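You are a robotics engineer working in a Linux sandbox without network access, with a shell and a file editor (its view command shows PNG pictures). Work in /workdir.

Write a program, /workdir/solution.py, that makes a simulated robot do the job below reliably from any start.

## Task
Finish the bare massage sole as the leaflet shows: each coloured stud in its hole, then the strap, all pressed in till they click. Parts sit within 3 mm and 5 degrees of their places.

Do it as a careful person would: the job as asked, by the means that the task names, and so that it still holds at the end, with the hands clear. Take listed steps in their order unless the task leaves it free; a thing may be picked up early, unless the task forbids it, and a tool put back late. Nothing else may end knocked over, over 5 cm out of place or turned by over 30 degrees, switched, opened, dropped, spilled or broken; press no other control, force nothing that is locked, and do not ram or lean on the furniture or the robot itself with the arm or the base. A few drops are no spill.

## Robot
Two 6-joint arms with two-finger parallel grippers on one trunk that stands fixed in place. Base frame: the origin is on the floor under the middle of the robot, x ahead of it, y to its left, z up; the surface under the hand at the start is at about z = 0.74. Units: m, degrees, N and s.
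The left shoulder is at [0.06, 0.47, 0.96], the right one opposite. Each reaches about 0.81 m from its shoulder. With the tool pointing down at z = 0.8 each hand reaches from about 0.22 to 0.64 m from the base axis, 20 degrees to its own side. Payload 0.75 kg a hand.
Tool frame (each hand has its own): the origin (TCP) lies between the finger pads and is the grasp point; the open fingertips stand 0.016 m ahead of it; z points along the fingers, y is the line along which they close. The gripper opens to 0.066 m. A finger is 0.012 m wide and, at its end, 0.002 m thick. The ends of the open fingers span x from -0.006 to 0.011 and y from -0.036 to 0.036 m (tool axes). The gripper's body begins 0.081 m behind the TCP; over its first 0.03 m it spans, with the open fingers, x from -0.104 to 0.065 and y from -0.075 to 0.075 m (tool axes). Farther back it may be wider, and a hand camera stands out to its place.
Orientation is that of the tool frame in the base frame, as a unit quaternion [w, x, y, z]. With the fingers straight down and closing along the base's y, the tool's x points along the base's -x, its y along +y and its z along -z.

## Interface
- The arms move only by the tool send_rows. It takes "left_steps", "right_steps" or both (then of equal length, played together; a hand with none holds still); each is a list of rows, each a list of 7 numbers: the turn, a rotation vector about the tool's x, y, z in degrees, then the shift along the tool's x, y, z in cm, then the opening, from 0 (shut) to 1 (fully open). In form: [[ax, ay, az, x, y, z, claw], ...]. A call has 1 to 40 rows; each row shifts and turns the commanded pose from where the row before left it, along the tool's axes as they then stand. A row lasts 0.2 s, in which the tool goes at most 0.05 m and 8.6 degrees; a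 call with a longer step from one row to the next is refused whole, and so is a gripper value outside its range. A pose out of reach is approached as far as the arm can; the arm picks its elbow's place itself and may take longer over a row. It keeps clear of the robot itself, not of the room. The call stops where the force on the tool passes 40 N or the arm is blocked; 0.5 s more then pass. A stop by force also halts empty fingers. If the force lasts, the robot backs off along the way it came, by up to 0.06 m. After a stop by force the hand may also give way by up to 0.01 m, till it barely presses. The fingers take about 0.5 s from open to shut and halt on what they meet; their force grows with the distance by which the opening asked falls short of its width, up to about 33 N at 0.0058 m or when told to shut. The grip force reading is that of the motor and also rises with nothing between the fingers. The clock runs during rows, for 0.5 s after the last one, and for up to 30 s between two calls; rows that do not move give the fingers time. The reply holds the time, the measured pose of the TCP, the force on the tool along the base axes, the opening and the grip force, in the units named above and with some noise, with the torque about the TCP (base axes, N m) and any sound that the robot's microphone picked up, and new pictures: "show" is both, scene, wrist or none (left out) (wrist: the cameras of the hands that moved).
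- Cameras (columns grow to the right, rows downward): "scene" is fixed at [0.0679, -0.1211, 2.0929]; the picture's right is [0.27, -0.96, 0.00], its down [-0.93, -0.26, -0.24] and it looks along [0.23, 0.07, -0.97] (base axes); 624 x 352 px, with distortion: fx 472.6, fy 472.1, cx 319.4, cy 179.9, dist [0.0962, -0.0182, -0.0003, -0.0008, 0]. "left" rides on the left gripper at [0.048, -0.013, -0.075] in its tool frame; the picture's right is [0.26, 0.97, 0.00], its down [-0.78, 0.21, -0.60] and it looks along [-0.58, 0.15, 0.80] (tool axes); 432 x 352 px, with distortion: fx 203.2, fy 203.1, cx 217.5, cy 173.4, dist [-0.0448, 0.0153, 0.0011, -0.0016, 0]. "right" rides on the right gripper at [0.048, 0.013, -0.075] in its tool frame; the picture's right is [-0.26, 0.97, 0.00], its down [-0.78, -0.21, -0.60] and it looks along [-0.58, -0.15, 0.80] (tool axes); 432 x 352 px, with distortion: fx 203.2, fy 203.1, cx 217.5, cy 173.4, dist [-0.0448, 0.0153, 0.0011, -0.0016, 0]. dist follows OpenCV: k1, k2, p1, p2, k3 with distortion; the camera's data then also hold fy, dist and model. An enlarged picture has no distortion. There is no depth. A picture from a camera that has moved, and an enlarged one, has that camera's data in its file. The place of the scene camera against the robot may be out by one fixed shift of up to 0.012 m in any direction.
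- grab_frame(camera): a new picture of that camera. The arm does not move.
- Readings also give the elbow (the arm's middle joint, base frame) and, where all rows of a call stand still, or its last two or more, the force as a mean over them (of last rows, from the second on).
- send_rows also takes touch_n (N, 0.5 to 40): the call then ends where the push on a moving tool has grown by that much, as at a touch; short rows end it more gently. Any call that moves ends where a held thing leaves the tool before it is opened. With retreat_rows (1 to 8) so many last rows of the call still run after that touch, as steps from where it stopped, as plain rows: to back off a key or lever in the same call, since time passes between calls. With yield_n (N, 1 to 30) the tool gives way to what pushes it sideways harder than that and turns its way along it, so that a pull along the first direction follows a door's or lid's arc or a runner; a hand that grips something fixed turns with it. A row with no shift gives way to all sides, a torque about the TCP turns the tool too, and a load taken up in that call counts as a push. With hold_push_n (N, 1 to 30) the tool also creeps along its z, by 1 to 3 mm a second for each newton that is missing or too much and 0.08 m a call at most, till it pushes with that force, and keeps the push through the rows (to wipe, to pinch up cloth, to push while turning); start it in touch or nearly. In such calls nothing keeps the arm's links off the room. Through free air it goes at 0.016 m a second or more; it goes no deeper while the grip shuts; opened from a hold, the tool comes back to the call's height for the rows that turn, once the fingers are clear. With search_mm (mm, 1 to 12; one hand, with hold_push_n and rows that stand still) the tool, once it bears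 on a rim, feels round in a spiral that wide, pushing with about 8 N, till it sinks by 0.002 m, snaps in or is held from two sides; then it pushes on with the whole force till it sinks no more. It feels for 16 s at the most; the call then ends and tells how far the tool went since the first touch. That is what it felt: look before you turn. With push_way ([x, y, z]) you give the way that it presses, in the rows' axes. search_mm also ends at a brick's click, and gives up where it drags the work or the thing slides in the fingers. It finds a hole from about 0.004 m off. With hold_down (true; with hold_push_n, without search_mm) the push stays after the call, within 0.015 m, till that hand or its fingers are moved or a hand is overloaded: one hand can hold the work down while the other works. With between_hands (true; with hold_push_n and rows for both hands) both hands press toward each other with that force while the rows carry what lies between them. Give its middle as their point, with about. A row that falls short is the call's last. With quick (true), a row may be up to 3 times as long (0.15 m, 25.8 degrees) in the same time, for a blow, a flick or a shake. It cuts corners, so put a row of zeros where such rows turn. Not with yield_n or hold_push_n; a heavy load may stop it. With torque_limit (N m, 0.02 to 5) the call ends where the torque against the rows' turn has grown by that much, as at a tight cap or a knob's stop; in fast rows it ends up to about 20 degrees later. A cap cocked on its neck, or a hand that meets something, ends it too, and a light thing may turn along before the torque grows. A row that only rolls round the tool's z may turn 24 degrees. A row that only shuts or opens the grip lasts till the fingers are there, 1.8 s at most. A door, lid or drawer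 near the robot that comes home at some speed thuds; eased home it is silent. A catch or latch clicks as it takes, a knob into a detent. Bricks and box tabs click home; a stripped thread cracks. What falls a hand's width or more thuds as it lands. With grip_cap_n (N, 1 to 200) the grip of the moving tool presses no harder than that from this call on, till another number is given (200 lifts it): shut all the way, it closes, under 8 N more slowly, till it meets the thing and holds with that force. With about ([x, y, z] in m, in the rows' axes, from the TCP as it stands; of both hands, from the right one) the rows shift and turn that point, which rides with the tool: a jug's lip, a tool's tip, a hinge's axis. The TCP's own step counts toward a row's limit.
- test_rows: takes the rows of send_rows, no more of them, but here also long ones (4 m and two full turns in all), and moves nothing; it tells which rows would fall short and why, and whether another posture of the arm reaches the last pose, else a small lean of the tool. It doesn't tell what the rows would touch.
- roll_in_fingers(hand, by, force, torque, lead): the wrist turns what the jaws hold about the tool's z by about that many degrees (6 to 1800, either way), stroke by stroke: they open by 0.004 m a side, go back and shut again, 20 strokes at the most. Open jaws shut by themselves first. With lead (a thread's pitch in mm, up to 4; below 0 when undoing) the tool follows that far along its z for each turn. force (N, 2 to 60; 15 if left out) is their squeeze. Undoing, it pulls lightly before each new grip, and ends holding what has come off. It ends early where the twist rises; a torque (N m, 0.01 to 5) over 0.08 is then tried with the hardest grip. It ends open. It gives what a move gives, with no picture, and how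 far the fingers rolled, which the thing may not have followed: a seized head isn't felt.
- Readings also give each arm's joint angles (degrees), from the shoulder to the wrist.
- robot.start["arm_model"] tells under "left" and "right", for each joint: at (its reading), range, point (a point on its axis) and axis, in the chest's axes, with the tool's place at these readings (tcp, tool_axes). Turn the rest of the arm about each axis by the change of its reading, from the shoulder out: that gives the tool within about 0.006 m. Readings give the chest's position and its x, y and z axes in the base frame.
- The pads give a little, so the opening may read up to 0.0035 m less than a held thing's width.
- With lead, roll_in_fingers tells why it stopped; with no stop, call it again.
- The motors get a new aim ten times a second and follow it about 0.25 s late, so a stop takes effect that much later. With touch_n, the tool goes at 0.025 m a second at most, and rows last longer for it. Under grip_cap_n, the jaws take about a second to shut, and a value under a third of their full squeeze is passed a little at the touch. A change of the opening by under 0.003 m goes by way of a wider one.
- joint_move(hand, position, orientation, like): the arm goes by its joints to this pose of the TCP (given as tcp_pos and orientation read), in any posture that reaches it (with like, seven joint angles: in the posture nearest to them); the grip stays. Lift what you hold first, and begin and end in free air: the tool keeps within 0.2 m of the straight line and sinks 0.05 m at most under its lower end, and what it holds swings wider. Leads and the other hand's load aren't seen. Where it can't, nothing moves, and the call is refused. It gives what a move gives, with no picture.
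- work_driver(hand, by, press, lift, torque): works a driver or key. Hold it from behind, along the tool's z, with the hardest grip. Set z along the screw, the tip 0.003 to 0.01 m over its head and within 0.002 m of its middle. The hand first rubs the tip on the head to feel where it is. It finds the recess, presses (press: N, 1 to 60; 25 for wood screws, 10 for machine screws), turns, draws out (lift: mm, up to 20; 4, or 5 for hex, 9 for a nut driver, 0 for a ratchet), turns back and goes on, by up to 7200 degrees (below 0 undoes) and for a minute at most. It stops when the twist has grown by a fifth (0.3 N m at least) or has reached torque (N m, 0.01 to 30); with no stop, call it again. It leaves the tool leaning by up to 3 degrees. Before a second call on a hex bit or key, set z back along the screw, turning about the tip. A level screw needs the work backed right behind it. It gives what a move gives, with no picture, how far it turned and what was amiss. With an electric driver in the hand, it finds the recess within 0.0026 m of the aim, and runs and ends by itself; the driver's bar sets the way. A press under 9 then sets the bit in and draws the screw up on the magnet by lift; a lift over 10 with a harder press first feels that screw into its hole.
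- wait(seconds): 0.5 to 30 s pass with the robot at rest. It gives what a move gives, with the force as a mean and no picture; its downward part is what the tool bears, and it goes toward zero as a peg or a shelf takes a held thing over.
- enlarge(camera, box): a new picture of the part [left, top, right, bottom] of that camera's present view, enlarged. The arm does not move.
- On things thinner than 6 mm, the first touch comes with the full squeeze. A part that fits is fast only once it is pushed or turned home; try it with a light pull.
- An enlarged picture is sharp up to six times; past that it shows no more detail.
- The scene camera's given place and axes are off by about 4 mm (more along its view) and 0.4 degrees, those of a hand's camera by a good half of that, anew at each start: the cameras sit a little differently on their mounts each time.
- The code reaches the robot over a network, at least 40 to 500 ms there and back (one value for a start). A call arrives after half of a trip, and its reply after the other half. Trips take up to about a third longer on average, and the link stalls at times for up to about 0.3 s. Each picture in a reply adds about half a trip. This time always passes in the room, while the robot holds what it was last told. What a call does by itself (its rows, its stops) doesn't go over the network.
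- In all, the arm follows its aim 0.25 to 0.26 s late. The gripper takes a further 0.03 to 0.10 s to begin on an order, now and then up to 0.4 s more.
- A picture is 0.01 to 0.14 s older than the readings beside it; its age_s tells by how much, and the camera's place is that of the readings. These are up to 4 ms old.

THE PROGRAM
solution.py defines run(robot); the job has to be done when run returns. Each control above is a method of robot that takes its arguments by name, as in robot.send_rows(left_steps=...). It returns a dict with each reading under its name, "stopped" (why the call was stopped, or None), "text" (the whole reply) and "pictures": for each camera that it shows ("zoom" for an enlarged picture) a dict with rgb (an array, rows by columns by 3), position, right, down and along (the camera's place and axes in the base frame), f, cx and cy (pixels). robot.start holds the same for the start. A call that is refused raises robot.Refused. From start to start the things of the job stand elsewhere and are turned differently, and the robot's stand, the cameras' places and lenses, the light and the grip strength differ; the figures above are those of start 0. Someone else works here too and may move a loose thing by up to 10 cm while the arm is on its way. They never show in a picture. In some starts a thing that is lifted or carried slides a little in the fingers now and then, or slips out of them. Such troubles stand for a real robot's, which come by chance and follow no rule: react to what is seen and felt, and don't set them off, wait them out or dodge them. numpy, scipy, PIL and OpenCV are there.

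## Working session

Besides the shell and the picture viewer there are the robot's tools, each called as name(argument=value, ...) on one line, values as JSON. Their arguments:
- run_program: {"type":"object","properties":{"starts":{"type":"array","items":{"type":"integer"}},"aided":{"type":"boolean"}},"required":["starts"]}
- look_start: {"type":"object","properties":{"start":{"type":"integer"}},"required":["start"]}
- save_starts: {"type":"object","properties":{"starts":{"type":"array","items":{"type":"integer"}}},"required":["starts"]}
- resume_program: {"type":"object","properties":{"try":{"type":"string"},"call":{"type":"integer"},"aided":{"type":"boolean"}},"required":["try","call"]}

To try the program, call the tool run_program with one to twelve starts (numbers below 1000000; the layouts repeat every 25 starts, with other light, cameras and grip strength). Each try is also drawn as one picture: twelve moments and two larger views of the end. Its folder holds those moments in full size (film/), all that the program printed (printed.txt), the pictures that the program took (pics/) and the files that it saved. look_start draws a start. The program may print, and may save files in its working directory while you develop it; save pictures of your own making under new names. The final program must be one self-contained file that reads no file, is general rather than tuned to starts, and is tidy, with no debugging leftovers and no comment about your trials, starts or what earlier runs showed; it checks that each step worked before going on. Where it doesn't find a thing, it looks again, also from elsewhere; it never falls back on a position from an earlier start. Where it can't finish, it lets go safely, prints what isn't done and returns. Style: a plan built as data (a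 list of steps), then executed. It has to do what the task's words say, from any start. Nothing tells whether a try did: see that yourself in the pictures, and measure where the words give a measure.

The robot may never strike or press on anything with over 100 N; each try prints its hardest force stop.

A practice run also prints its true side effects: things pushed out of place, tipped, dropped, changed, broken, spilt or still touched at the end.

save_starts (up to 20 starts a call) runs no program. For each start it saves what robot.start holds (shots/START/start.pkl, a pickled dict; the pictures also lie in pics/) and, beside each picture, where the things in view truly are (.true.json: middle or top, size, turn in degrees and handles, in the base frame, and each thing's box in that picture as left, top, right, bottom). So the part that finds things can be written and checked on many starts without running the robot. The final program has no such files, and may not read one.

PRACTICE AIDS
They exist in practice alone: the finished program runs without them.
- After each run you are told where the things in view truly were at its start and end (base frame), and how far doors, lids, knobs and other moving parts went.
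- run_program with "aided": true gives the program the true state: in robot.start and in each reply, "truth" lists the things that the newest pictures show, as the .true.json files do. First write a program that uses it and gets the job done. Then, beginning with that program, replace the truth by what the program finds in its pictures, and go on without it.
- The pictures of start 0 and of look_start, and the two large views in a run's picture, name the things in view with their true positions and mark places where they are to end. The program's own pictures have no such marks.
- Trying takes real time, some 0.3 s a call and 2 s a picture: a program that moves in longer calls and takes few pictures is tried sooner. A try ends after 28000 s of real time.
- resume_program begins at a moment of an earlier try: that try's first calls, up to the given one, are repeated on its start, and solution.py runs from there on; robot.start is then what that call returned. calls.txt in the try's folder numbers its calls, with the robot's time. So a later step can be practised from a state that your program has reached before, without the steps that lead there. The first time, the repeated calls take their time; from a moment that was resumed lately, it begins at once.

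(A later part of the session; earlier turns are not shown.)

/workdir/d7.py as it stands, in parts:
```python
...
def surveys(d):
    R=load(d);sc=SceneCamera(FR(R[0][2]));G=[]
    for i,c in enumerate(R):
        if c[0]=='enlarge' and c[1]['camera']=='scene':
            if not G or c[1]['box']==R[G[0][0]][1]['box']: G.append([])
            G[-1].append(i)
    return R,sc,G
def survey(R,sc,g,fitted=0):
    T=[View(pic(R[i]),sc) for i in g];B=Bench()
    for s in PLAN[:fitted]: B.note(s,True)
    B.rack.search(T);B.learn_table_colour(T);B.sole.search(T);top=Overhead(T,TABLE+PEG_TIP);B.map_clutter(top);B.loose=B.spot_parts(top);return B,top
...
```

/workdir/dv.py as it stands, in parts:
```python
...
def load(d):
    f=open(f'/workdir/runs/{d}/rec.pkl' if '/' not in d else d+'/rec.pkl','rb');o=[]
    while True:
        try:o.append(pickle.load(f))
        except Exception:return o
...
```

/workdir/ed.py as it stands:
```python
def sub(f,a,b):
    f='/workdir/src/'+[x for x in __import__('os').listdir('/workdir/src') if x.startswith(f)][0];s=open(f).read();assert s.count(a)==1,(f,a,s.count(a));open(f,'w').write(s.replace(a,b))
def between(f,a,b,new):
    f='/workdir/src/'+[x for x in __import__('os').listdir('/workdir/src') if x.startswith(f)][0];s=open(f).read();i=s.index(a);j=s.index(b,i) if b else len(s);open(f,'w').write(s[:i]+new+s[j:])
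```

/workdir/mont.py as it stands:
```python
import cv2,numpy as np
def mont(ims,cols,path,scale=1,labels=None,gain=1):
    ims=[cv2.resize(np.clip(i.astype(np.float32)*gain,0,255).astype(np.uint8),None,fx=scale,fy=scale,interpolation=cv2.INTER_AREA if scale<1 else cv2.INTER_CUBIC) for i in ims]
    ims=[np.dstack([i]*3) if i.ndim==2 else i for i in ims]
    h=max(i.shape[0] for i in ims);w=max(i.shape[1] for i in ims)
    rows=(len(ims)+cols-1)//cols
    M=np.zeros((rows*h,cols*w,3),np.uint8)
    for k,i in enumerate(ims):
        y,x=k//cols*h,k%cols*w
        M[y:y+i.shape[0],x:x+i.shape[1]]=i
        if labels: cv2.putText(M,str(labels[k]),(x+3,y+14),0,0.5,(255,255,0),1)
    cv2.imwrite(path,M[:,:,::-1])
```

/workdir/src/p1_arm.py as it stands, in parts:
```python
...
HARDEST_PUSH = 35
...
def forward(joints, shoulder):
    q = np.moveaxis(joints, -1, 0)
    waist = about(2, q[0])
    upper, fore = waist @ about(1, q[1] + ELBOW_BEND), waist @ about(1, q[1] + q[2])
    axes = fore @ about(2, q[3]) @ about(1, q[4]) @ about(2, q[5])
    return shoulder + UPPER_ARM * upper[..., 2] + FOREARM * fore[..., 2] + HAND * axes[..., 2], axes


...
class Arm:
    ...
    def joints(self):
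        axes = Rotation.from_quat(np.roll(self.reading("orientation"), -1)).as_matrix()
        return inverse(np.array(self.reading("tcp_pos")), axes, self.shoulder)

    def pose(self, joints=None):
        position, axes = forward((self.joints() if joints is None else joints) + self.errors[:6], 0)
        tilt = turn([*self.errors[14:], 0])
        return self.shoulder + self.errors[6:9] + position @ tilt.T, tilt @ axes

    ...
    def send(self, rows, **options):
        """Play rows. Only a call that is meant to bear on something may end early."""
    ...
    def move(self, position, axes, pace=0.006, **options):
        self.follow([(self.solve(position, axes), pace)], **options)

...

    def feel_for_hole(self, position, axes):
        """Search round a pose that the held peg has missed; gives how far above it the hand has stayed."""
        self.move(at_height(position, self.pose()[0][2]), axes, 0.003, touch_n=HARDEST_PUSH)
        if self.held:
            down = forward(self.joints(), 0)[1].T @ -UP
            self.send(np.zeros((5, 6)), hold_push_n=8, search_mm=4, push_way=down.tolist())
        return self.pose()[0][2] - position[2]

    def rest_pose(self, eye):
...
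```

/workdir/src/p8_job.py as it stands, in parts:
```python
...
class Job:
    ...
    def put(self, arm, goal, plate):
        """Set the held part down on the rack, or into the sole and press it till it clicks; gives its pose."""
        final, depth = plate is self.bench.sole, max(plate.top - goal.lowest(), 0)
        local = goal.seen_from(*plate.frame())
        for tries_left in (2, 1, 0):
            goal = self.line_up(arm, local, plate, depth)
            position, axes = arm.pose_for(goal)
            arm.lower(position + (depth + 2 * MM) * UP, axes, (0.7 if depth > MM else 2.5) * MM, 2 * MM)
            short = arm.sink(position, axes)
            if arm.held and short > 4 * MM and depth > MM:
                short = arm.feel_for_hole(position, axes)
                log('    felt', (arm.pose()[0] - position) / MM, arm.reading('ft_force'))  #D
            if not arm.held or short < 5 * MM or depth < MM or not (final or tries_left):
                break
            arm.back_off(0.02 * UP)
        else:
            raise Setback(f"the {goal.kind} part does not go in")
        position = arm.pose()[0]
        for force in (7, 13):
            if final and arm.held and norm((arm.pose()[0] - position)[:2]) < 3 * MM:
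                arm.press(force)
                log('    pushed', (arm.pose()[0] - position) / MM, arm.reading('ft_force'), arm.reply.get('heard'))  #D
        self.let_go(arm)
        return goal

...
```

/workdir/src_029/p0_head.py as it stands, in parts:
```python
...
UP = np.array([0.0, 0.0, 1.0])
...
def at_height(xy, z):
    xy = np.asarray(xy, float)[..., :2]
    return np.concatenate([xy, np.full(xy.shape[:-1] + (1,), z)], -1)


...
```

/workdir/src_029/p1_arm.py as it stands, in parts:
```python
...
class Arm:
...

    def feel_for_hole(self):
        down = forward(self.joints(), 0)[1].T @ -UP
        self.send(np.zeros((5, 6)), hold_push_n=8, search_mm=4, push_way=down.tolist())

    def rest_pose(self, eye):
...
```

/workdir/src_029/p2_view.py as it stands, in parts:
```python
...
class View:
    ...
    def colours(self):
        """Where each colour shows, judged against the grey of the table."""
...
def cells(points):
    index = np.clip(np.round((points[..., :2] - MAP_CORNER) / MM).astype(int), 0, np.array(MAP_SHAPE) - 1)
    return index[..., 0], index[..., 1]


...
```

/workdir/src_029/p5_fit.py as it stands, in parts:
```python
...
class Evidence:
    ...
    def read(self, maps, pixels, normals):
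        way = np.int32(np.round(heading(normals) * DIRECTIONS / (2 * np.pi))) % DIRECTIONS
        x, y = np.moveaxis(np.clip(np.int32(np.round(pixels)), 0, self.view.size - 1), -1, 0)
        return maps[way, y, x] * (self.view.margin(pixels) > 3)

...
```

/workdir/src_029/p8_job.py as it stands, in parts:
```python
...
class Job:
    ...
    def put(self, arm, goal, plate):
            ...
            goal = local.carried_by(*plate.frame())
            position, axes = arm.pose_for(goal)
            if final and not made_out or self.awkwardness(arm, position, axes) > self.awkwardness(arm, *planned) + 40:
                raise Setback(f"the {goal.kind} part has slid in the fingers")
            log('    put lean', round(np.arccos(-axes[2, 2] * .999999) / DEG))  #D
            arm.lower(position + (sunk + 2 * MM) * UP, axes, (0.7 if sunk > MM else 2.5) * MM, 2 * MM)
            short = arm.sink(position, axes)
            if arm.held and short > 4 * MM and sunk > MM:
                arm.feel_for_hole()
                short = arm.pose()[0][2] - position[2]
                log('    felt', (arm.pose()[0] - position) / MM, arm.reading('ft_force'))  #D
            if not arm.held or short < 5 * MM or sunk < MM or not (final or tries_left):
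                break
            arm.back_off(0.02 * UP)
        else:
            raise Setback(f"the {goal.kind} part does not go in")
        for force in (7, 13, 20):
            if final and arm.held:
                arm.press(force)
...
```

View /workdir/runs/030_start315/film.png

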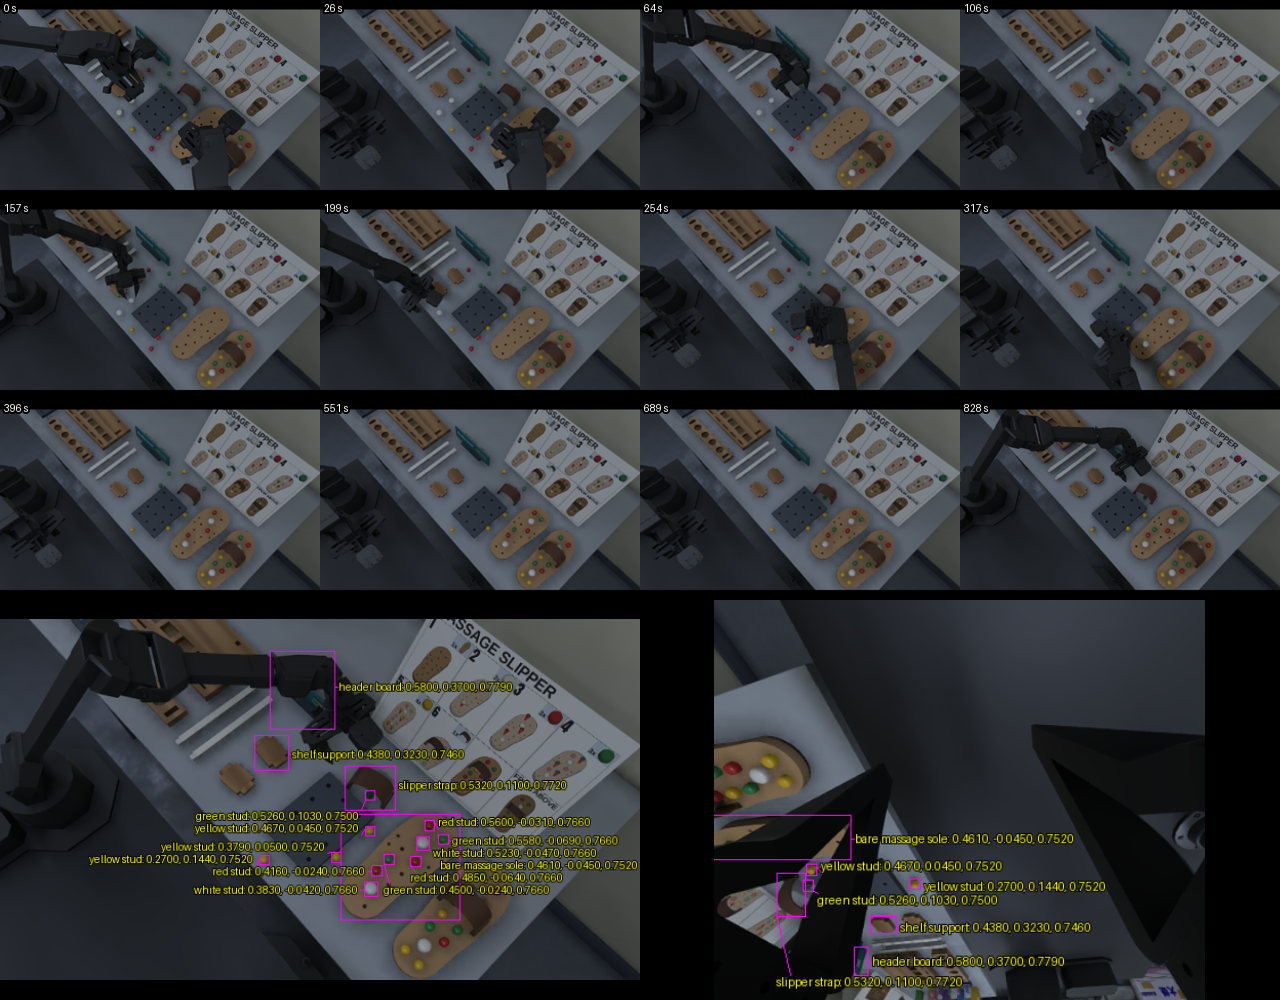

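```bash
cd /workdir && cat dv.py | head -60; cat > tr.py <<'EOF'
import sys,pickle,numpy as np
np.set_printoptions(suppress=True,precision=1,linewidth=200)
def recs(run):
    with open(f'runs/{run}/rec.pkl','rb') as f:
        while True:
            try: yield pickle.load(f)
            except EOFError: return
if __name__=='__main__':
    run,lo,hi=sys.argv[1],int(sys.argv[2]),int(sys.argv[3]);names=sys.argv[4:];last=None
    for n,(name,kw,r) in enumerate(recs(run)):
        if lo<=n<=hi and r.get('truth'):
            s=[(t['name'][:7],(np.array(t['centre'])*1000).round().astype(int).tolist(),t['tilt'],t['yaw']) for t in r['truth'] if any(k in t['name'] for k in names)]
            if s!=last: print(n,name,r.get('time_s'),s)
            last=s
EOF
python3 tr.py 030_start315 265 295 green strap
```

```text
import pickle,glob,sys,time
exec(''.join(open(f).read() for f in sorted(glob.glob('/workdir/src/p*.py'))))
from mont import mont
np.set_printoptions(suppress=True,precision=1,linewidth=220)
def log(*a): print(*a)
def dec(r):
    r=dict(r);r['pictures']={k:dict(p,rgb=cv2.imdecode(p['rgb'],1)) for k,p in r['pictures'].items()};return r
def load(d):
    f=open(f'/workdir/runs/{d}/rec.pkl' if '/' not in d else d+'/rec.pkl','rb');o=[]
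    while True:
        try:o.append(pickle.load(f))
        except Exception:return o
class FR:
    def __init__(s,r): s.start=dec(r)
def pic(c): return list(dec(c[2])['pictures'].values())[0]
import json
def pics(d):
    o=[]
    for f in sorted(glob.glob(f'/workdir/runs/{d}/pics/*.png')):
        p={k:np.array(v) if isinstance(v,list) else v for k,v in json.load(open(f[:-3]+'json')).items()};p['rgb']=cv2.imread(f)[...,::-1].copy();o.append((f.split('_')[-1][:-4],p))
    return o
def d23(n):
    P=pics(f'023_start{n}');rb=FR.__new__(FR);rb.start=pickle.load(open(f'/workdir/shots/{n}/start.pkl','rb'))
    sc=SceneCamera(rb);arms={s:Arm(rb,s) for s in ('left','right')};T=[];W=[];Z=[];cur=sc
    for k,p in P[3:]:
        if k in arms: cur=arms[k];W.append(View(p,cur))
        elif k=='zoom': (T if cur is sc else Z).append(View(p,cur))
    return rb,sc,arms,T,W,Z
def truth0(n):
    seen={}
    for c in ('scene','left','right'):
        for t in json.load(open(f'/workdir/shots/{n%25}/pics/000_{c}.true.json'))['things']: seen[(t['name'],tuple(t['centre']))]=t
    return list(seen.values())
def showbench(B,top):
    h=B.relief().heights;im=np.clip(top.rgb*1.4,0,255).astype('u1')
    for z,c in ((.005,(255,255,0)),(.03,(255,0,255)),(.06,(0,255,255))): cv2.drawContours(im,cv2.findContours(np.uint8(h>TABLE+z),1,1)[0],-1,c)
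    cv2.drawContours(im,cv2.findContours(np.uint8(B.tabletop),1,1)[0],-1,(0,0,255))
    return im[::-1,::-1]
def dump(*a): pass
def report(*a): pass
class Cam: pass
def fits(d):
    f=open(f'/workdir/runs/{d}/fits.pkl','rb');o=[]
    while True:
        try:o.append(pickle.load(f))
        except Exception:return o
def mkev(F):
    tag,n,th,evs,extra,truth=F;thing=Thing(*th);E=[]
    for e in evs:
        v=View.__new__(View);v.rgb=np.float32(cv2.imdecode(e['rgb'],1));v.size=np.array(v.rgb.shape[1::-1]);v.camera=Cam();v.camera.table_colour=e['table']
        for k in ('focal','middle','origin','axes','fingers'): setattr(v,k,e[k])
        E.append(Evidence(v,thing,None if e['heights'] is None else Relief(np.float32(cv2.imdecode(e['heights'],-1)/1e4+TABLE))))
    return thing,E
def ov(e,things,crop=None,gain=1.6,size=320):
    v=e.view;k=2;im=cv2.resize(np.uint8(np.clip(v.rgb*gain,0,255)),None,fx=k,fy=k,interpolation=cv2.INTER_CUBIC)
    for f in v.fingers: cv2.polylines(im,[cv2.convexHull(np.int32((v.project(f)+.5)*k))],True,(0,200,255),1)
    for t,c in zip(things,((0,255,0),(255,0,255),(0,0,255))):
        for p in e.outline(t)[1]: cv2.circle(im,tuple(np.int32((p+.5)*k).tolist()),2,c,-1)
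    if crop:
        c=(v.project(things[0].middle())+.5)*k;r=int(crop*e.scale*k);im=cv2.resize(cv2.getRectSubPix(im,(2*r,2*r),tuple(c.tolist())),(size,size),interpolation=cv2.INTER_AREA)
265 send_rows 544.5 [('green s', [558, -69, 766], 0, 138.0), ('green s', [612, 74, 752], 0, -178.0), ('green s', [450, -24, 766], 0, 128.0), ('slipper', [542, 97, 772], 0, -81.0)]
277 send_rows 576.8 [('green s', [558, -69, 766], 0, 138.0), ('green s', [526, 103, 750], 180, -41.0), ('green s', [450, -24, 766], 0, 128.0), ('slipper', [542, 97, 772], 0, -81.0)]
278 send_rows 578.2 [('green s', [558, -69, 766], 0, 138.0), ('green s', [526, 103, 750], 180, -41.0), ('green s', [450, -24, 766], 0, 128.0), ('slipper', [541, 97, 772], 0, -81.0)]
279 send_rows 579.3 [('green s', [558, -69, 766], 0, 138.0), ('green s', [526, 103, 750], 180, -41.0), ('green s', [450, -24, 766], 0, 128.0), ('slipper', [539, 99, 772], 0, -82.0)]
281 send_rows 581.7 [('green s', [558, -69, 766], 0, 138.0), ('green s', [526, 103, 750], 180, -41.0), ('green s', [450, -24, 766], 0, 128.0), ('slipper', [532, 110, 772], 0, -75.0)]
```

```bash
cd /workdir && grep -n "STEP\|SETBACK" runs/030_start316/log.txt | tail -22| head -19; awk '/STEP .*strap/{f=1} f' runs/030_start316/log.txt | cut -c1-260 | head -60
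```

```text
47:[68] STEP ('white', (64, 0))
82:[95] STEP ('white', (-76, 0))
117:[122] STEP ('red', (100, 17))
154:[151] STEP ('red', (26, -18))
190:[179] STEP ('red', (-44, 19))
257:[231] STEP ('green', (100, -21))
292:[259] STEP ('green', (-10, 20))
329:[288] STEP ('green', (-44, -17))
415:[356] STEP ('yellow', (-107, 17))
449:[382] STEP ('yellow', (-107, -17))
486:[411] STEP ('yellow', (26, 18))
528:[444] STEP ('yellow', (-10, -18))
565:[473] STEP ('strap', (26, 0))
585:[491] SETBACK the part slipped out of the fingers
629:[528] SETBACK the part slipped out of the fingers
645:[554] SETBACK no strap part is to be seen
660:[578] SETBACK no strap part is to be seen
675:[602] SETBACK no strap part is to be seen
703:    log('SETBACK', mishap)  #D
[473] STEP ('strap', (26, 0))
[473]     carry right [  60. -220.  980.] level 0.78 q [ 88.8 -18.7 125.1   3.2  74.9  -0.7]
[480]     search 12.5 of 12
[480]     search 16.5 of 16
[480] survey [ 512.4 -237.3    0.8] [457.5 -69.1   0.1] [('strap', 626, -7, 740)]
[480]   rated [(np.float64(7.8), 626, -7, 740)]
[480]     carry right [569.7 -47.4 864.6] level 0.78 q [38.8 48.8 56.2  0.  44.1  5.1]
[482]     carry right [616.2 -98.3 841.9] level 0.78 q [ 20.9  62.1  41.6  52.4  60.8 -81.9]
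[484]   inspect strap [625.7  -6.3 740.7] tilt 0.2 az 143.8 like [0.77, 0.72] | true-fit [-2.7 -1.6 -1.2] tilt 0 yaw 54.0
[484]   route 7.7 right lean 45 to False [457.5 -81.1 754. ] 0
[484]     carry right [606.6 -32.4 829.4] level 0.78 q [ 33.4  56.3  54.3  31.4  30.  -39.4]
[486]   hover strap [625.4  -6.1 740.7] tilt 0.2 az 144.1 like [0.8] | true-fit [-2.5 -1.9 -1.2] tilt 0 yaw 54.0
[486]     shift [-0.4  0.2 -0. ]
[486]       lower [-2.6 -1.9 20.8] [-0.5  1.2  0.1] [-13.7, -8.9, 5.0]
[487]       lower [ 1.1 -1.1  5.3] [-0.1 -0.  -0.1] [-11.9, -7.2, 5.0]
[488]       lower [ 1.2 -0.8  2.2] [-0.  -0.1 -0.1] [-12.5, -7.7, 5.6]
[489]       lower [0.1 1.1 0.9] [ 0.  -0.4 -0.2] [-7.6, -5.9, 7.1]
[490]     closed [ 1.7  0.  -0.9] w 0.043 33.3
[490]     carry right [427.  -81.1 835.2] level 0.9 q [ 58.3  34.7  96.1 -60.1  44.  105.1]
[491]       TEXT stopped in row 10 (right hand): the held thing left the tool; the commanded pose is now the measured one
[491] SETBACK the part slipped out of the fingers
[493]     risen [ 0.5 -0.4  1.4] [9.9, 6.6, -6.9]
[493]     carry right [  60. -220.  980.] level 0.78 q [ 88.8 -18.7 125.1   3.2  74.9  -0.7]
[500]     search 12.5 of 12
[500]     search 16.5 of 16
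[500] survey [ 512.4 -237.3    0.8] [457.5 -69.1   0.1] [('strap', 623, -8, 740)]
[500]   rated [(np.float64(17.4), 623, -8, 740)]
[500]     carry right [566.7 -48.4 864.6] level 0.78 q [38.9 48.1 57.6 -0.1 43.5  5.3]
[502]     carry right [613.2 -99.3 841.9] level 0.78 q [ 21.   60.9  43.9  52.9  60.1 -82.9]
[504]   inspect strap [622.1  -7.1 740.5] tilt 0.1 az 141.2 like [0.77, 0.72] | true-fit [-2.1 -1.8 -1. ] tilt 0 yaw 51.0
[504]   route 7.5 right lean 38 to False [492.5 -81.  754. ] 0
[504]     carry right [597.3 -37.9 818. ] level 0.84 q [ 34.6  57.4  50.8  18.8  37.3 -25.5]
[506]   hover strap [622.   -7.1 740.6] tilt 0.2 az 140.9 like [0.79] | true-fit [-2.  -1.8 -1.1] tilt 0 yaw 51.0
[506]     shift [-0.1  0.   0.1]
[506]       lower [ 0.7 -2.  25.5] [-0.2  0.5  0.2] [-2.5, -1.0, 3.8]
[507]       lower [-1.  -1.   5.9] [-0.2  0.   0.1] [0.7, -0.4, 4.4]
[508]       lower [ 0.3 -0.1  1.3] [-0.   0.1 -0.1] [-17.3, -12.8, 5.3]
[509]       lower [-0.5  1.  -0.2] [ 0.4  0.  -0. ] [3.8, 2.2, 4.8]
[510]     closed [ 0.8  0.  -0.8] w 0.043 32.9
[510]     carry right [455.5 -91.  823.3] level 0.85 q [ 49.8  33.4  97.3 -48.3  28.3  77.5]
[512]     kept/slid 0.73 0.73 [0.3 0.1 0.3] [0.3 0.9 0.4]
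[512]   grip strap [493.5 -84.2 770.8] tilt 1.0 az 104.3 like [0.73] | true-fit [-2.9 -1.2 -0.3] tilt 1 yaw 14.0
[512]     moved in hand [0.1 0.1 0.4] [0.3 0.6 0.4] w 0.043 33.0
[512]     put lean 38
[512]       lower [ 1.3 -1.6 15.4] [-0.7  0.7 -0.6] [1.9, 2.1, 5.5]
[513]       lower [-1.9  1.1  4.3] [ 0.2 -0.1  0.1] [1.3, 1.2, 4.7]
[514]       lower [-0.8  0.5  0.9] [-0.1 -0.2  0.1] [-6.8, -8.0, 5.5]
[515]     sunk [1.1 1.2 0.3] [-5.9, -5.6, 6.9]
[517]     risen [1.4 3.4 3.6] [1.5, 1.3, -8.8]
[517]     carry right [ 426.3 -129.1  859.5] level 0.85 q [ 42.7  22.8 102.   -3.1  32.7  12. ]
[519]     carry right [ 533.4 -151.9  859.5] level 0.78 q [ 24.2  52.5  47.6  27.5  83.6 -99. ]
[521]   inspect strap [493.7 -81.2 754.4] tilt 0.1 az 104.4 like [0.66, 0.67] | true-fit [-2.7 -0.8 -0.9] tilt 0 yaw 14.0
[521]   route 0.4 right lean 8 to True [ 538.4 -237.   756. ] 0
[521]     carry right [495.8 -80.6 852.7] level 0.78 q [41.5 49.1 52.4 -0.4 73.  28.6]
[523]   hover strap [493.7 -80.9 754.2] tilt 0.3 az 104.5 like [0.69] | true-fit [-2.6 -1.  -0.7] tilt 0 yaw 14.0
[523]     shift [ 0.1  0.3 -0.2]
[523]       lower [ 1.  -4.4 25.5] [-0.4  0.3 -0. ] [3.2, 2.6, 4.3]
[524]       lower [-0.9  1.5 14.9] [0.2 0.1 0.2] [4.2, 1.6, 6.0]
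[525]       lower [-1.1  1.3  3.3] [ 0.1  0.2 -0.1] [3.4, 3.8, 5.1]
[526]       lower [ 0.1  0.2 -0.8] [-0.3 -0.2  0. ] [-6.9, -5.2, 3.3]
```

View /workdir/runs/030_start316/film.png

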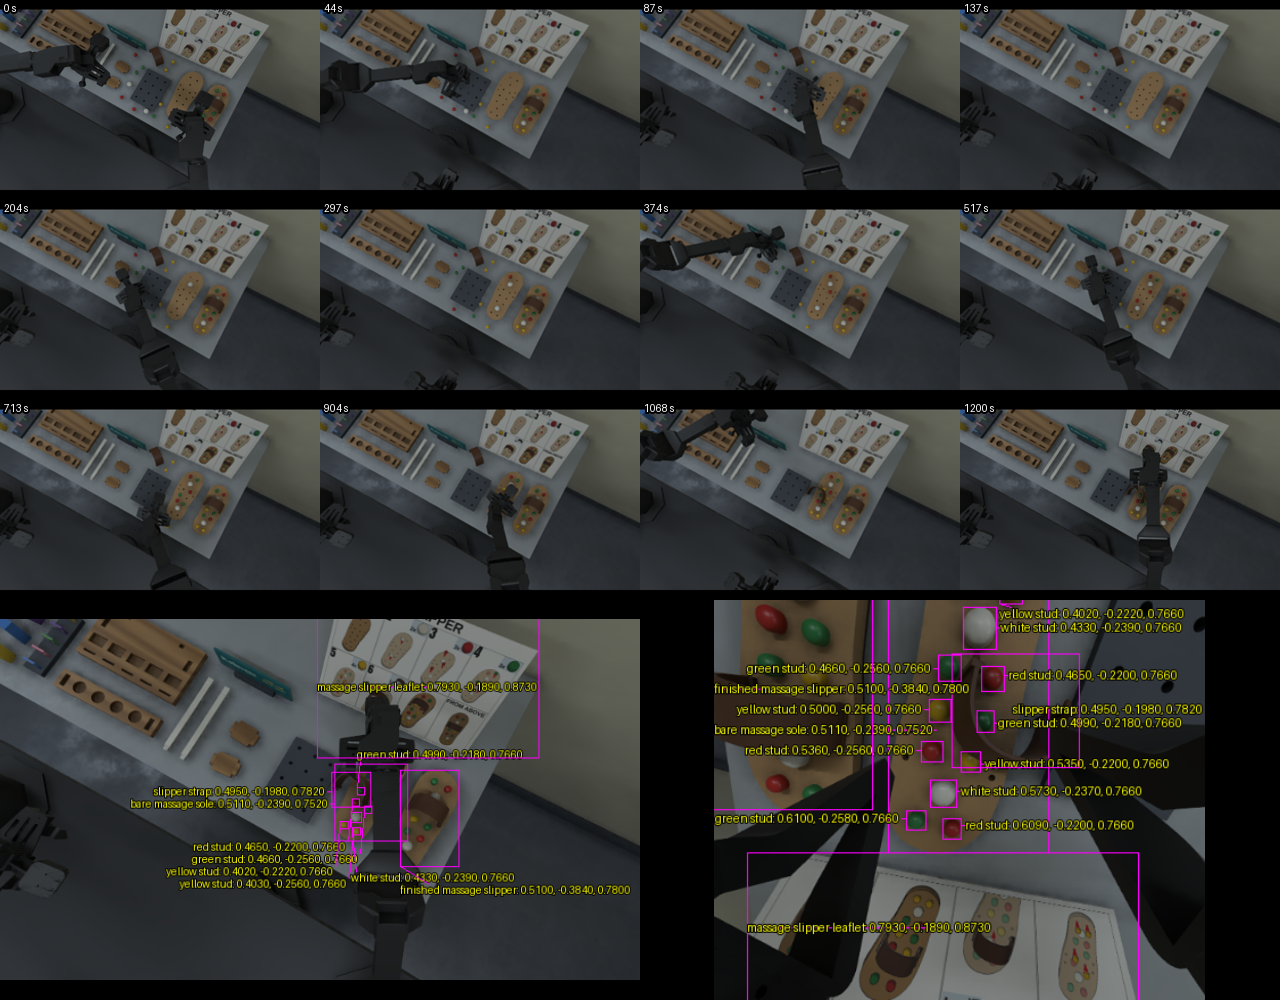

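```bash
cd /workdir; python3 sumlog.py -b runs/030* | cut -c1-250; cat d7.py; cat d1.py; sed -n 60,100p dv.py; sed -n 622,648p runs/030_start316/log.txt | cut -c1-200; python3 tr.py 030_start316 486 535 strap
```

```text
== runs/030_start301 [667] real 1270 cpu 254
149 whi T1 l35S4 lo4(1 1 0) lo3(0 0 -1) s(3 -4 10) FELT(4 -8 6) UP(1 4 -12) MV(-2 0 -3|0 6 0) lo2(-2 1 -7) s(0 -1 3) p(0 0 0|10 -20 10) p(-1 2 0|12 -22 12) !!the white part has not clicked, or has pop
190 whi T2 lo4(0 0 0) s(0 0 -1) SNAP t(0 -1 -2|-1 0 10)
253 red T89 l45r7 lo3(0 1 0) lo3(0 0 1) s(3 -4 10) FELT(4 -5 7) MV(-2 0 -3|0 20 0) !!the red part has slid in the fingers lo3(0 -1 0) s(0 -2 1)
340 red T0 l35S8 lo3(1 0 -2) lo4(0 0 1) s(0 -1 2) p(0 0 0|11 -19 10) p(-2 2 0|14 -22 14) !!the red part has not clicked, or has poppe
626 str T0 r43r8 lo4(-1 0 -1) MV(-3 0 1|-2 2 1) lo4(-1 -2 -2) s(1 1 0)
  n: put 13 felt 2 pushed 11 snap 13 pop 0
== runs/030_start302 [519] real 1151 cpu 175
133 red T1 l35S5 lo4(0 1 0) lo4(1 -1 0) s(2 -1 9) SNAP FELT(5 -5 1) UP(2 -2 11)
163 red T1 l30S2 lo4(0 0 0) lo3(-1 1 -2) s(3 -2 10) FELT(6 -6 8) lo4(0 0 1) s(3 -3 7) FELT(3 -6 2) p(-1 1 0|8 -11 5) p(-3 4 -1|4 -6 11) UP(1 -5 13) !!the red part has not clicked, or has poppe
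208 red T4 lo3(0 0 -1) s(0 1 1) SNAP t(-1 0 -2|-6 -4 8)
333 yel T1 l15S0 lo3(0 0 1) lo3(0 0 0) s(2 -4 10) FELT(4 -4 7) lo2(-1 2 -2) s(1 0 0) p(0 0 -1|-1 1 8) p(-1 1 -1|12 -20 14) !!the yellow part has not clicked, or has po
481 str T0 l30S5 lo3(0 -1 1) lo3(-1 1 -2) s(3 -3 9) FELT(2 -3 8) lo5(1 0 -1) s(2 0 1) SNAP p(0 2 -2|-8 3 12) UP(1 -7 17)
  n: put 13 felt 5 pushed 11 snap 13 pop 0
== runs/030_start304 [505] real 947 cpu 178
107 whi T1 r10S0 lo7(0 0 1) lo4(0 0 0) s(3 1 8) FELT(7 2 6) lo5(0 0 0) s(0 1 0) p(0 0 0|3 2 9) p(-1 0 0|8 7 13) !!the white part has not clicked, or has pop
428 yel T1 r30S4 lo5(-1 0 0) lo5(0 -1 -1) s(0 0 3) p(-1 0 0|5 1 10) p(-1 0 0|6 -3 16) !!the yellow part has not clicked, or has po
  n: put 13 felt 1 pushed 8 snap 13 pop 0
== runs/030_start306 [679] real 1358 cpu 237
248 red T91 l46r7 lo4(0 0 -1) lo4(-1 0 -2) s(3 -2 9) FELT(3 -7 7) MV(-1 0 -3|0 12 0) lo4(0 0 1) s(0 -1 2)
312 gre T1 r15S0 lo4(0 0 -2) lo4(1 2 0) s(3 2 10) FELT(8 5 5) MV(-3 0 -3|0 -15 0) lo4(-1 0 -5) s(-1 0 2) p(0 0 0|-22 -15 9) p(0 0 0|4 1 14) !!the green part has not clicked, or has pop
359 gre T2 lo4(0 -1 -1) s(-1 0 0) SNAP t(-2 -1 -2|13 8 9)
416 gre T1 r20S0 lo7(0 0 1) lo4(0 0 -1) s(2 2 8) FELT(6 1 7) MV(-3 0 -2|0 -15 0) lo4(0 0 1) s(0 0 0) SNAP p(0 0 -1|2 2 11)
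  n: put 13 felt 3 pushed 7 snap 13 pop 0
== runs/030_start310 [591] real 1159 cpu 211
108 whi T1 r20S0 lo4(-1 0 0) lo4(0 0 0) s(3 4 10) FELT(8 9 7) MV(-2 0 -2|0 -3 0) lo5(0 0 0) s(1 1 3) p(0 0 0|7 6 14) p(0 0 0|6 7 18) !!the white part has not clicked, or has pop
228 red T1 r20S0 lo4(2 0 -1) SNAP lo3(0 0 1) s(1 0 0) POP !!the red part has not clicked, or has poppe
271 gre T0 r25S1 lo9(0 -1 -2) lo6(0 1 -2) s(1 0 2) p(0 0 0|1 2 12) p(-1 -1 0|11 9 16) !!the green part has not clicked, or has pop
354 gre T1 r35S5 BLK(1 2 0) lo8(1 2 0) SNAP lo6(0 0 0) s(0 0 0)
  n: put 13 felt 4 pushed 7 snap 14 pop 1
== runs/030_start314 [603] real 1205 cpu 225
102 whi T1 r45r10 lo3(1 0 0) lo3(0 0 0) s(2 2 9) FELT(4 15 7) MV(-1 0 -4|0 8 0) !!the white part has slid in the fingers lo3(1 0 0) s(1 0 2)
  n: put 13 felt 3 pushed 9 snap 13 pop 0
== runs/030_start315 [373] real 753 cpu 152
122 red T2 r25S1 lo4(0 -1 0) lo3(-1 0 -1) s(0 0 1) SNAP p(-1 0 -1|-5 -5 8) UP(-1 0 10)
274 gre T1 l25S14 !!the fingers did not close on the green par
292 gre T50 !!there is no green part where it was expect
319 gre T49 !!there is no green part where it was expect
346 gre T48 !!there is no green part where it was expect
373 gre T49 !!there is no green part where it was expect
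  n: put 8 felt 1 pushed 5 snap 7 pop 0
== runs/030_start316 [602] real 1105 cpu 229
299 gre T178 l43r16 lo5(0 0 0) MV(-2 0 -6|0 3 0) lo3(-1 -1 1) s(0 -2 2)
484 str T0 r45r8 lo4(0 1 1) !!the part slipped out of the fingers
521 str T0 r8S0 lo4(0 0 -1) !!the part slipped out of the fingers !!no strap part is to be seen !!no strap part is to be seen !!no strap part is to be seen
  n: put 13 felt 0 pushed 2 snap 12 pop 0
from dv import *
def surveys(d):
    R=load(d);sc=SceneCamera(FR(R[0][2]));G=[]
    for i,c in enumerate(R):
        if c[0]=='enlarge' and c[1]['camera']=='scene':
            if not G or c[1]['box']==R[G[0][0]][1]['box']: G.append([])
            G[-1].append(i)
    return R,sc,G
def survey(R,sc,g,fitted=0):
    T=[View(pic(R[i]),sc) for i in g];B=Bench()
    for s in PLAN[:fitted]: B.note(s,True)
    B.rack.search(T);B.learn_table_colour(T);B.sole.search(T);top=Overhead(T,TABLE+PEG_TIP);B.map_clutter(top);B.loose=B.spot_parts(top);return B,top
if __name__=='__main__':
    o=[]
    for d in ('025_start105','025_start122'):
        R,sc,G=surveys(d);B,top=survey(R,sc,G[-1],12);print([(t.kind,t.position) for t in B.loose])
        t=[t for t in R[G[-1][-1]][2]['truth']+R[G[-1][0]][2]['truth']+R[G[-1][2]][2]['truth'] if 'strap' in t['name']][0];i,j=cells(np.array(t['centre']));print(t['centre'],t['yaw'])
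        sl=np.s_[i-80:i+80,j-80:j+80];o+=[cv2.resize(np.uint8(np.clip(top.rgb[sl]*1.6,0,255)),None,fx=2,fy=2),cv2.resize(np.uint8(top.colours['strap'][sl])[...,None].repeat(3,2)*255,None,fx=2,fy=2)]
        for px in patches(morph(top.colours['strap'],cv2.MORPH_OPEN,5),300): print(len(px),px.mean(0),[round(guess_strap(top,px,TABLE,(k,))[0],2) for k in(0,90,180)])
    mont(o,4,'v/a.png')
from dv import *
np.set_printoptions(precision=2)
def cal_of(d):
    R=load(d);rb=FR(R[0][2]);sc=SceneCamera(rb);arms=[Arm(rb,s) for s in('left','right')]
    V={'left':[],'right':[]};T=[];groups=[]
    for i,c in enumerate(R[:75]):
        if c[0]=='enlarge' and c[1]['camera']=='scene':
            if R[i-1][0]!='enlarge': groups.append([])
            groups[-1].append(i)
        if c[0]=='grab_frame' and len(groups)==1: a=arms[c[1]['camera']=='right'];V[a.side].append(a.view(pic(c)));V[a.side][-1].age=pic(c).get('age_s')
    T=[View(pic(R[i]),sc) for i in groups[1][:len(groups[0])]]
    B=Bench()
    for p in (B.sole,B.rack): p.search(T)
    C=Calibration([B.sole,B.rack])
    for a in arms: C.add_arm(a,V[a.side])
    C.finish(arms,sc,T)
    return C,arms,sc,B,T,V
if __name__=='__main__':
  for d in sys.argv[1:]:
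    C,arms,sc,B,T,V=cal_of(d)
    for v,k,p in C.sightings:
        r=v.project(C.holes()[k])-p;n=norm(r)
        print(getattr(v.camera,'side','scene'),len(k),getattr(v,'age',0),'med %.2f'%np.median(n),'mean',r.mean(0),'top',np.sort(n)[-3:])
    for a in arms: print(a.errors/np.r_[[DEG]*6,[MM]*6,DEG,DEG])
        c=(v.project(things[0].middle())+.5)*k;r=int(crop*e.scale*k);im=cv2.resize(cv2.getRectSubPix(im,(2*r,2*r),tuple(c.tolist())),(size,size),interpolation=cv2.INTER_AREA)
    return im
def tru(F,fit):
    c=fit.position+fit.axes[:,2]*(.0325 if fit.kind=='strap' else -.0025);T=[t for t in (F[5] or []) if fit.kind in t['name']]
    if not T: return np.zeros(3)*np.nan,-1,0
    t=min(T,key=lambda t:norm(t['centre']-c));return (t['centre']-c)/MM,t['tilt'],t['yaw']
class Replay:
    class Refused(Exception): pass
    def __init__(s,d): s.R=load(d);s.start=dec(s.R[0][2]);s.n=0
    def __getattr__(s,name):
        def call(**kw):
            if name=='send_rows' and (s.n+1>=len(s.R) or s.R[s.n+1][0]!=name): return s.last
            s.n+=1
            while s.R[s.n][0]=='send_rows' and name!='send_rows': s.n+=1
            assert s.R[s.n][0]==name,(s.n,name,s.R[s.n][0]);r=dec(s.R[s.n][2])
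            if name=='send_rows': s.last=r
            return r
        return call
[524]       lower [-0.9  1.5 14.9] [0.2 0.1 0.2] [4.2, 1.6, 6.0]
[525]       lower [-1.1  1.3  3.3] [ 0.1  0.2 -0.1] [3.4, 3.8, 5.1]
[526]       lower [ 0.1  0.2 -0.8] [-0.3 -0.2  0. ] [-6.9, -5.2, 3.3]
[527]     closed [ 0.1  0.  -1. ] w 0.043 32.9
[527]     outlook [-80.   0.  50.] 3
[527]     carry right [ 458.3 -234.5  875.3] level 0.85 q [ 26.1  24.8  91.6  11.1  61.4 -67.7]
[528]       TEXT stopped in row 16 (right hand): the held thing left the tool; the commanded pose is now the measured one
[528] SETBACK the part slipped out of the fingers
[530]     risen [ 0.7  1.4 -6.4] [0.5, -0.2, -9.0]
[530]     carry right [  60. -220.  980.] level 0.78 q [ 88.8 -18.7 125.1   3.2  74.9  -0.7]
[537]     search 12.5 of 12
[537]     search 16.5 of 16
[537] survey [ 512.3 -237.3    0.8] [457.5 -69.1   0.1] []
[537]     carry left [410.  212.6 902.3] level 0.78 q [-35.5  28.9  80.1  -3.6  84.7  -0.9]
[539]     carry left [306.2  39.2 902.3] level 0.78 q [-59.6  42.4  56.2  -3.7  95.1  -1.1]
[541]     carry left [431.8  89.8 902.3] level 0.78 q [-44.9  54.3  33.9  -3.7 105.6  -1. ]
[543]     carry left [526.9 217.8 902.3] level 0.78 q [-27.5  53.7  35.   -3.6 105.1  -0.9]
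[545]     carry left [ 60. 220. 980.] level 0.78 q [-90.  -19.2 125.3  -3.6  72.6  -1.8]
[546]     carry right [ 410.  -212.6  902.3] level 0.78 q [34.8 29.6 79.   3.3 87.5 -1. ]
[548]     carry right [306.2 -39.2 902.3] level 0.78 q [58.8 43.3 54.8  3.2 98.  -1. ]
[550]     carry right [424.8 -96.9 902.3] level 0.78 q [ 44.1  51.6  39.1   3.3 105.4  -1. ]
[552]     carry right [ 518.1 -222.6  902.3] level 0.78 q [ 26.8  51.3  39.6   3.4 105.1  -1.1]
[554]   rated []
[554] SETBACK no strap part is to be seen
[554]     carry right [  60. -220.  980.] level 0.78 q [ 88.8 -18.7 125.1   3.2  74.9  -0.7]
[561]     search 12.5 of 12
[561]     search 16.5 of 16
486 enlarge None [('slipper', [623, -8, 772], 0, 54.0)]
490 send_rows 945.0 [('slipper', [622, -7, 773], 0, 54.0)]
491 send_rows 947.5 [('slipper', [620, -9, 772], 0, 51.0)]
510 send_rows 990.7 [('slipper', [620, -8, 773], 0, 50.0)]
511 send_rows 995.4 [('slipper', [491, -85, 803], 1, 14.0)]
513 send_rows 998.3 [('slipper', [489, -82, 793], 0, 14.0)]
514 send_rows 999.5 [('slipper', [489, -82, 789], 0, 14.0)]
515 send_rows 1000.9 [('slipper', [491, -82, 787], 0, 15.0)]
516 send_rows 1002.1 [('slipper', [491, -82, 786], 0, 14.0)]
527 send_rows 1032.1 [('slipper', [491, -82, 787], 0, 14.0)]
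528 send_rows 1035.9 [('slipper', [495, -198, 782], 68, 83.0)]
```

```bash
cd /workdir && cat > /tmp/e.py <<'EOF'
from ed import *
sub('p1','''    def feel_for_hole(self, position, axes):
        """Search round a pose that the held peg has missed; gives how far above it the hand has stayed."""
        self.move(at_height(position, self.pose()[0][2]), axes, 0.003, touch_n=HARDEST_PUSH)
        if self.held:
            down = forward(self.joints(), 0)[1].T @ -UP
            self.send(np.zeros((5, 6)), hold_push_n=8, search_mm=4, push_way=down.tolist())
        return self.pose()[0][2] - position[2]
''','''    def feel_for_hole(self):
        down = forward(self.joints(), 0)[1].T @ -UP
        self.send(np.zeros((5, 6)), hold_push_n=8, search_mm=4, push_way=down.tolist())
''')
sub('p8','''                short = arm.feel_for_hole(position, axes)
''','''                arm.feel_for_hole()
                short = arm.pose()[0][2] - position[2]
''')
EOF
python3 -c "exec(open('/tmp/e.py').read())"
cat > t1.py <<'EOF'
from d7 import *
o=[]
for d,nf,c in (('030_start316',12,(.495,-.198)),('030_start315',7,(.53,.11))):
    R,sc,G=surveys(d);B,top=survey(R,sc,G[-1],nf);i,j=cells(np.array(c));sl=np.s_[i-100:i+100,j-130:j+130]
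    o+=[cv2.resize(np.uint8(np.clip(top.rgb[sl]*1.6,0,255)),None,fx=2,fy=2),cv2.resize(np.uint8(top.colours['strap'][sl])[...,None].repeat(3,2)*255,None,fx=2,fy=2)]
mont(o,2,'v/a.png')
EOF
python3 t1.py
```

```text
    search 12 of 12
    search 16 of 16
    search 12 of 12
    search 16 of 16
```

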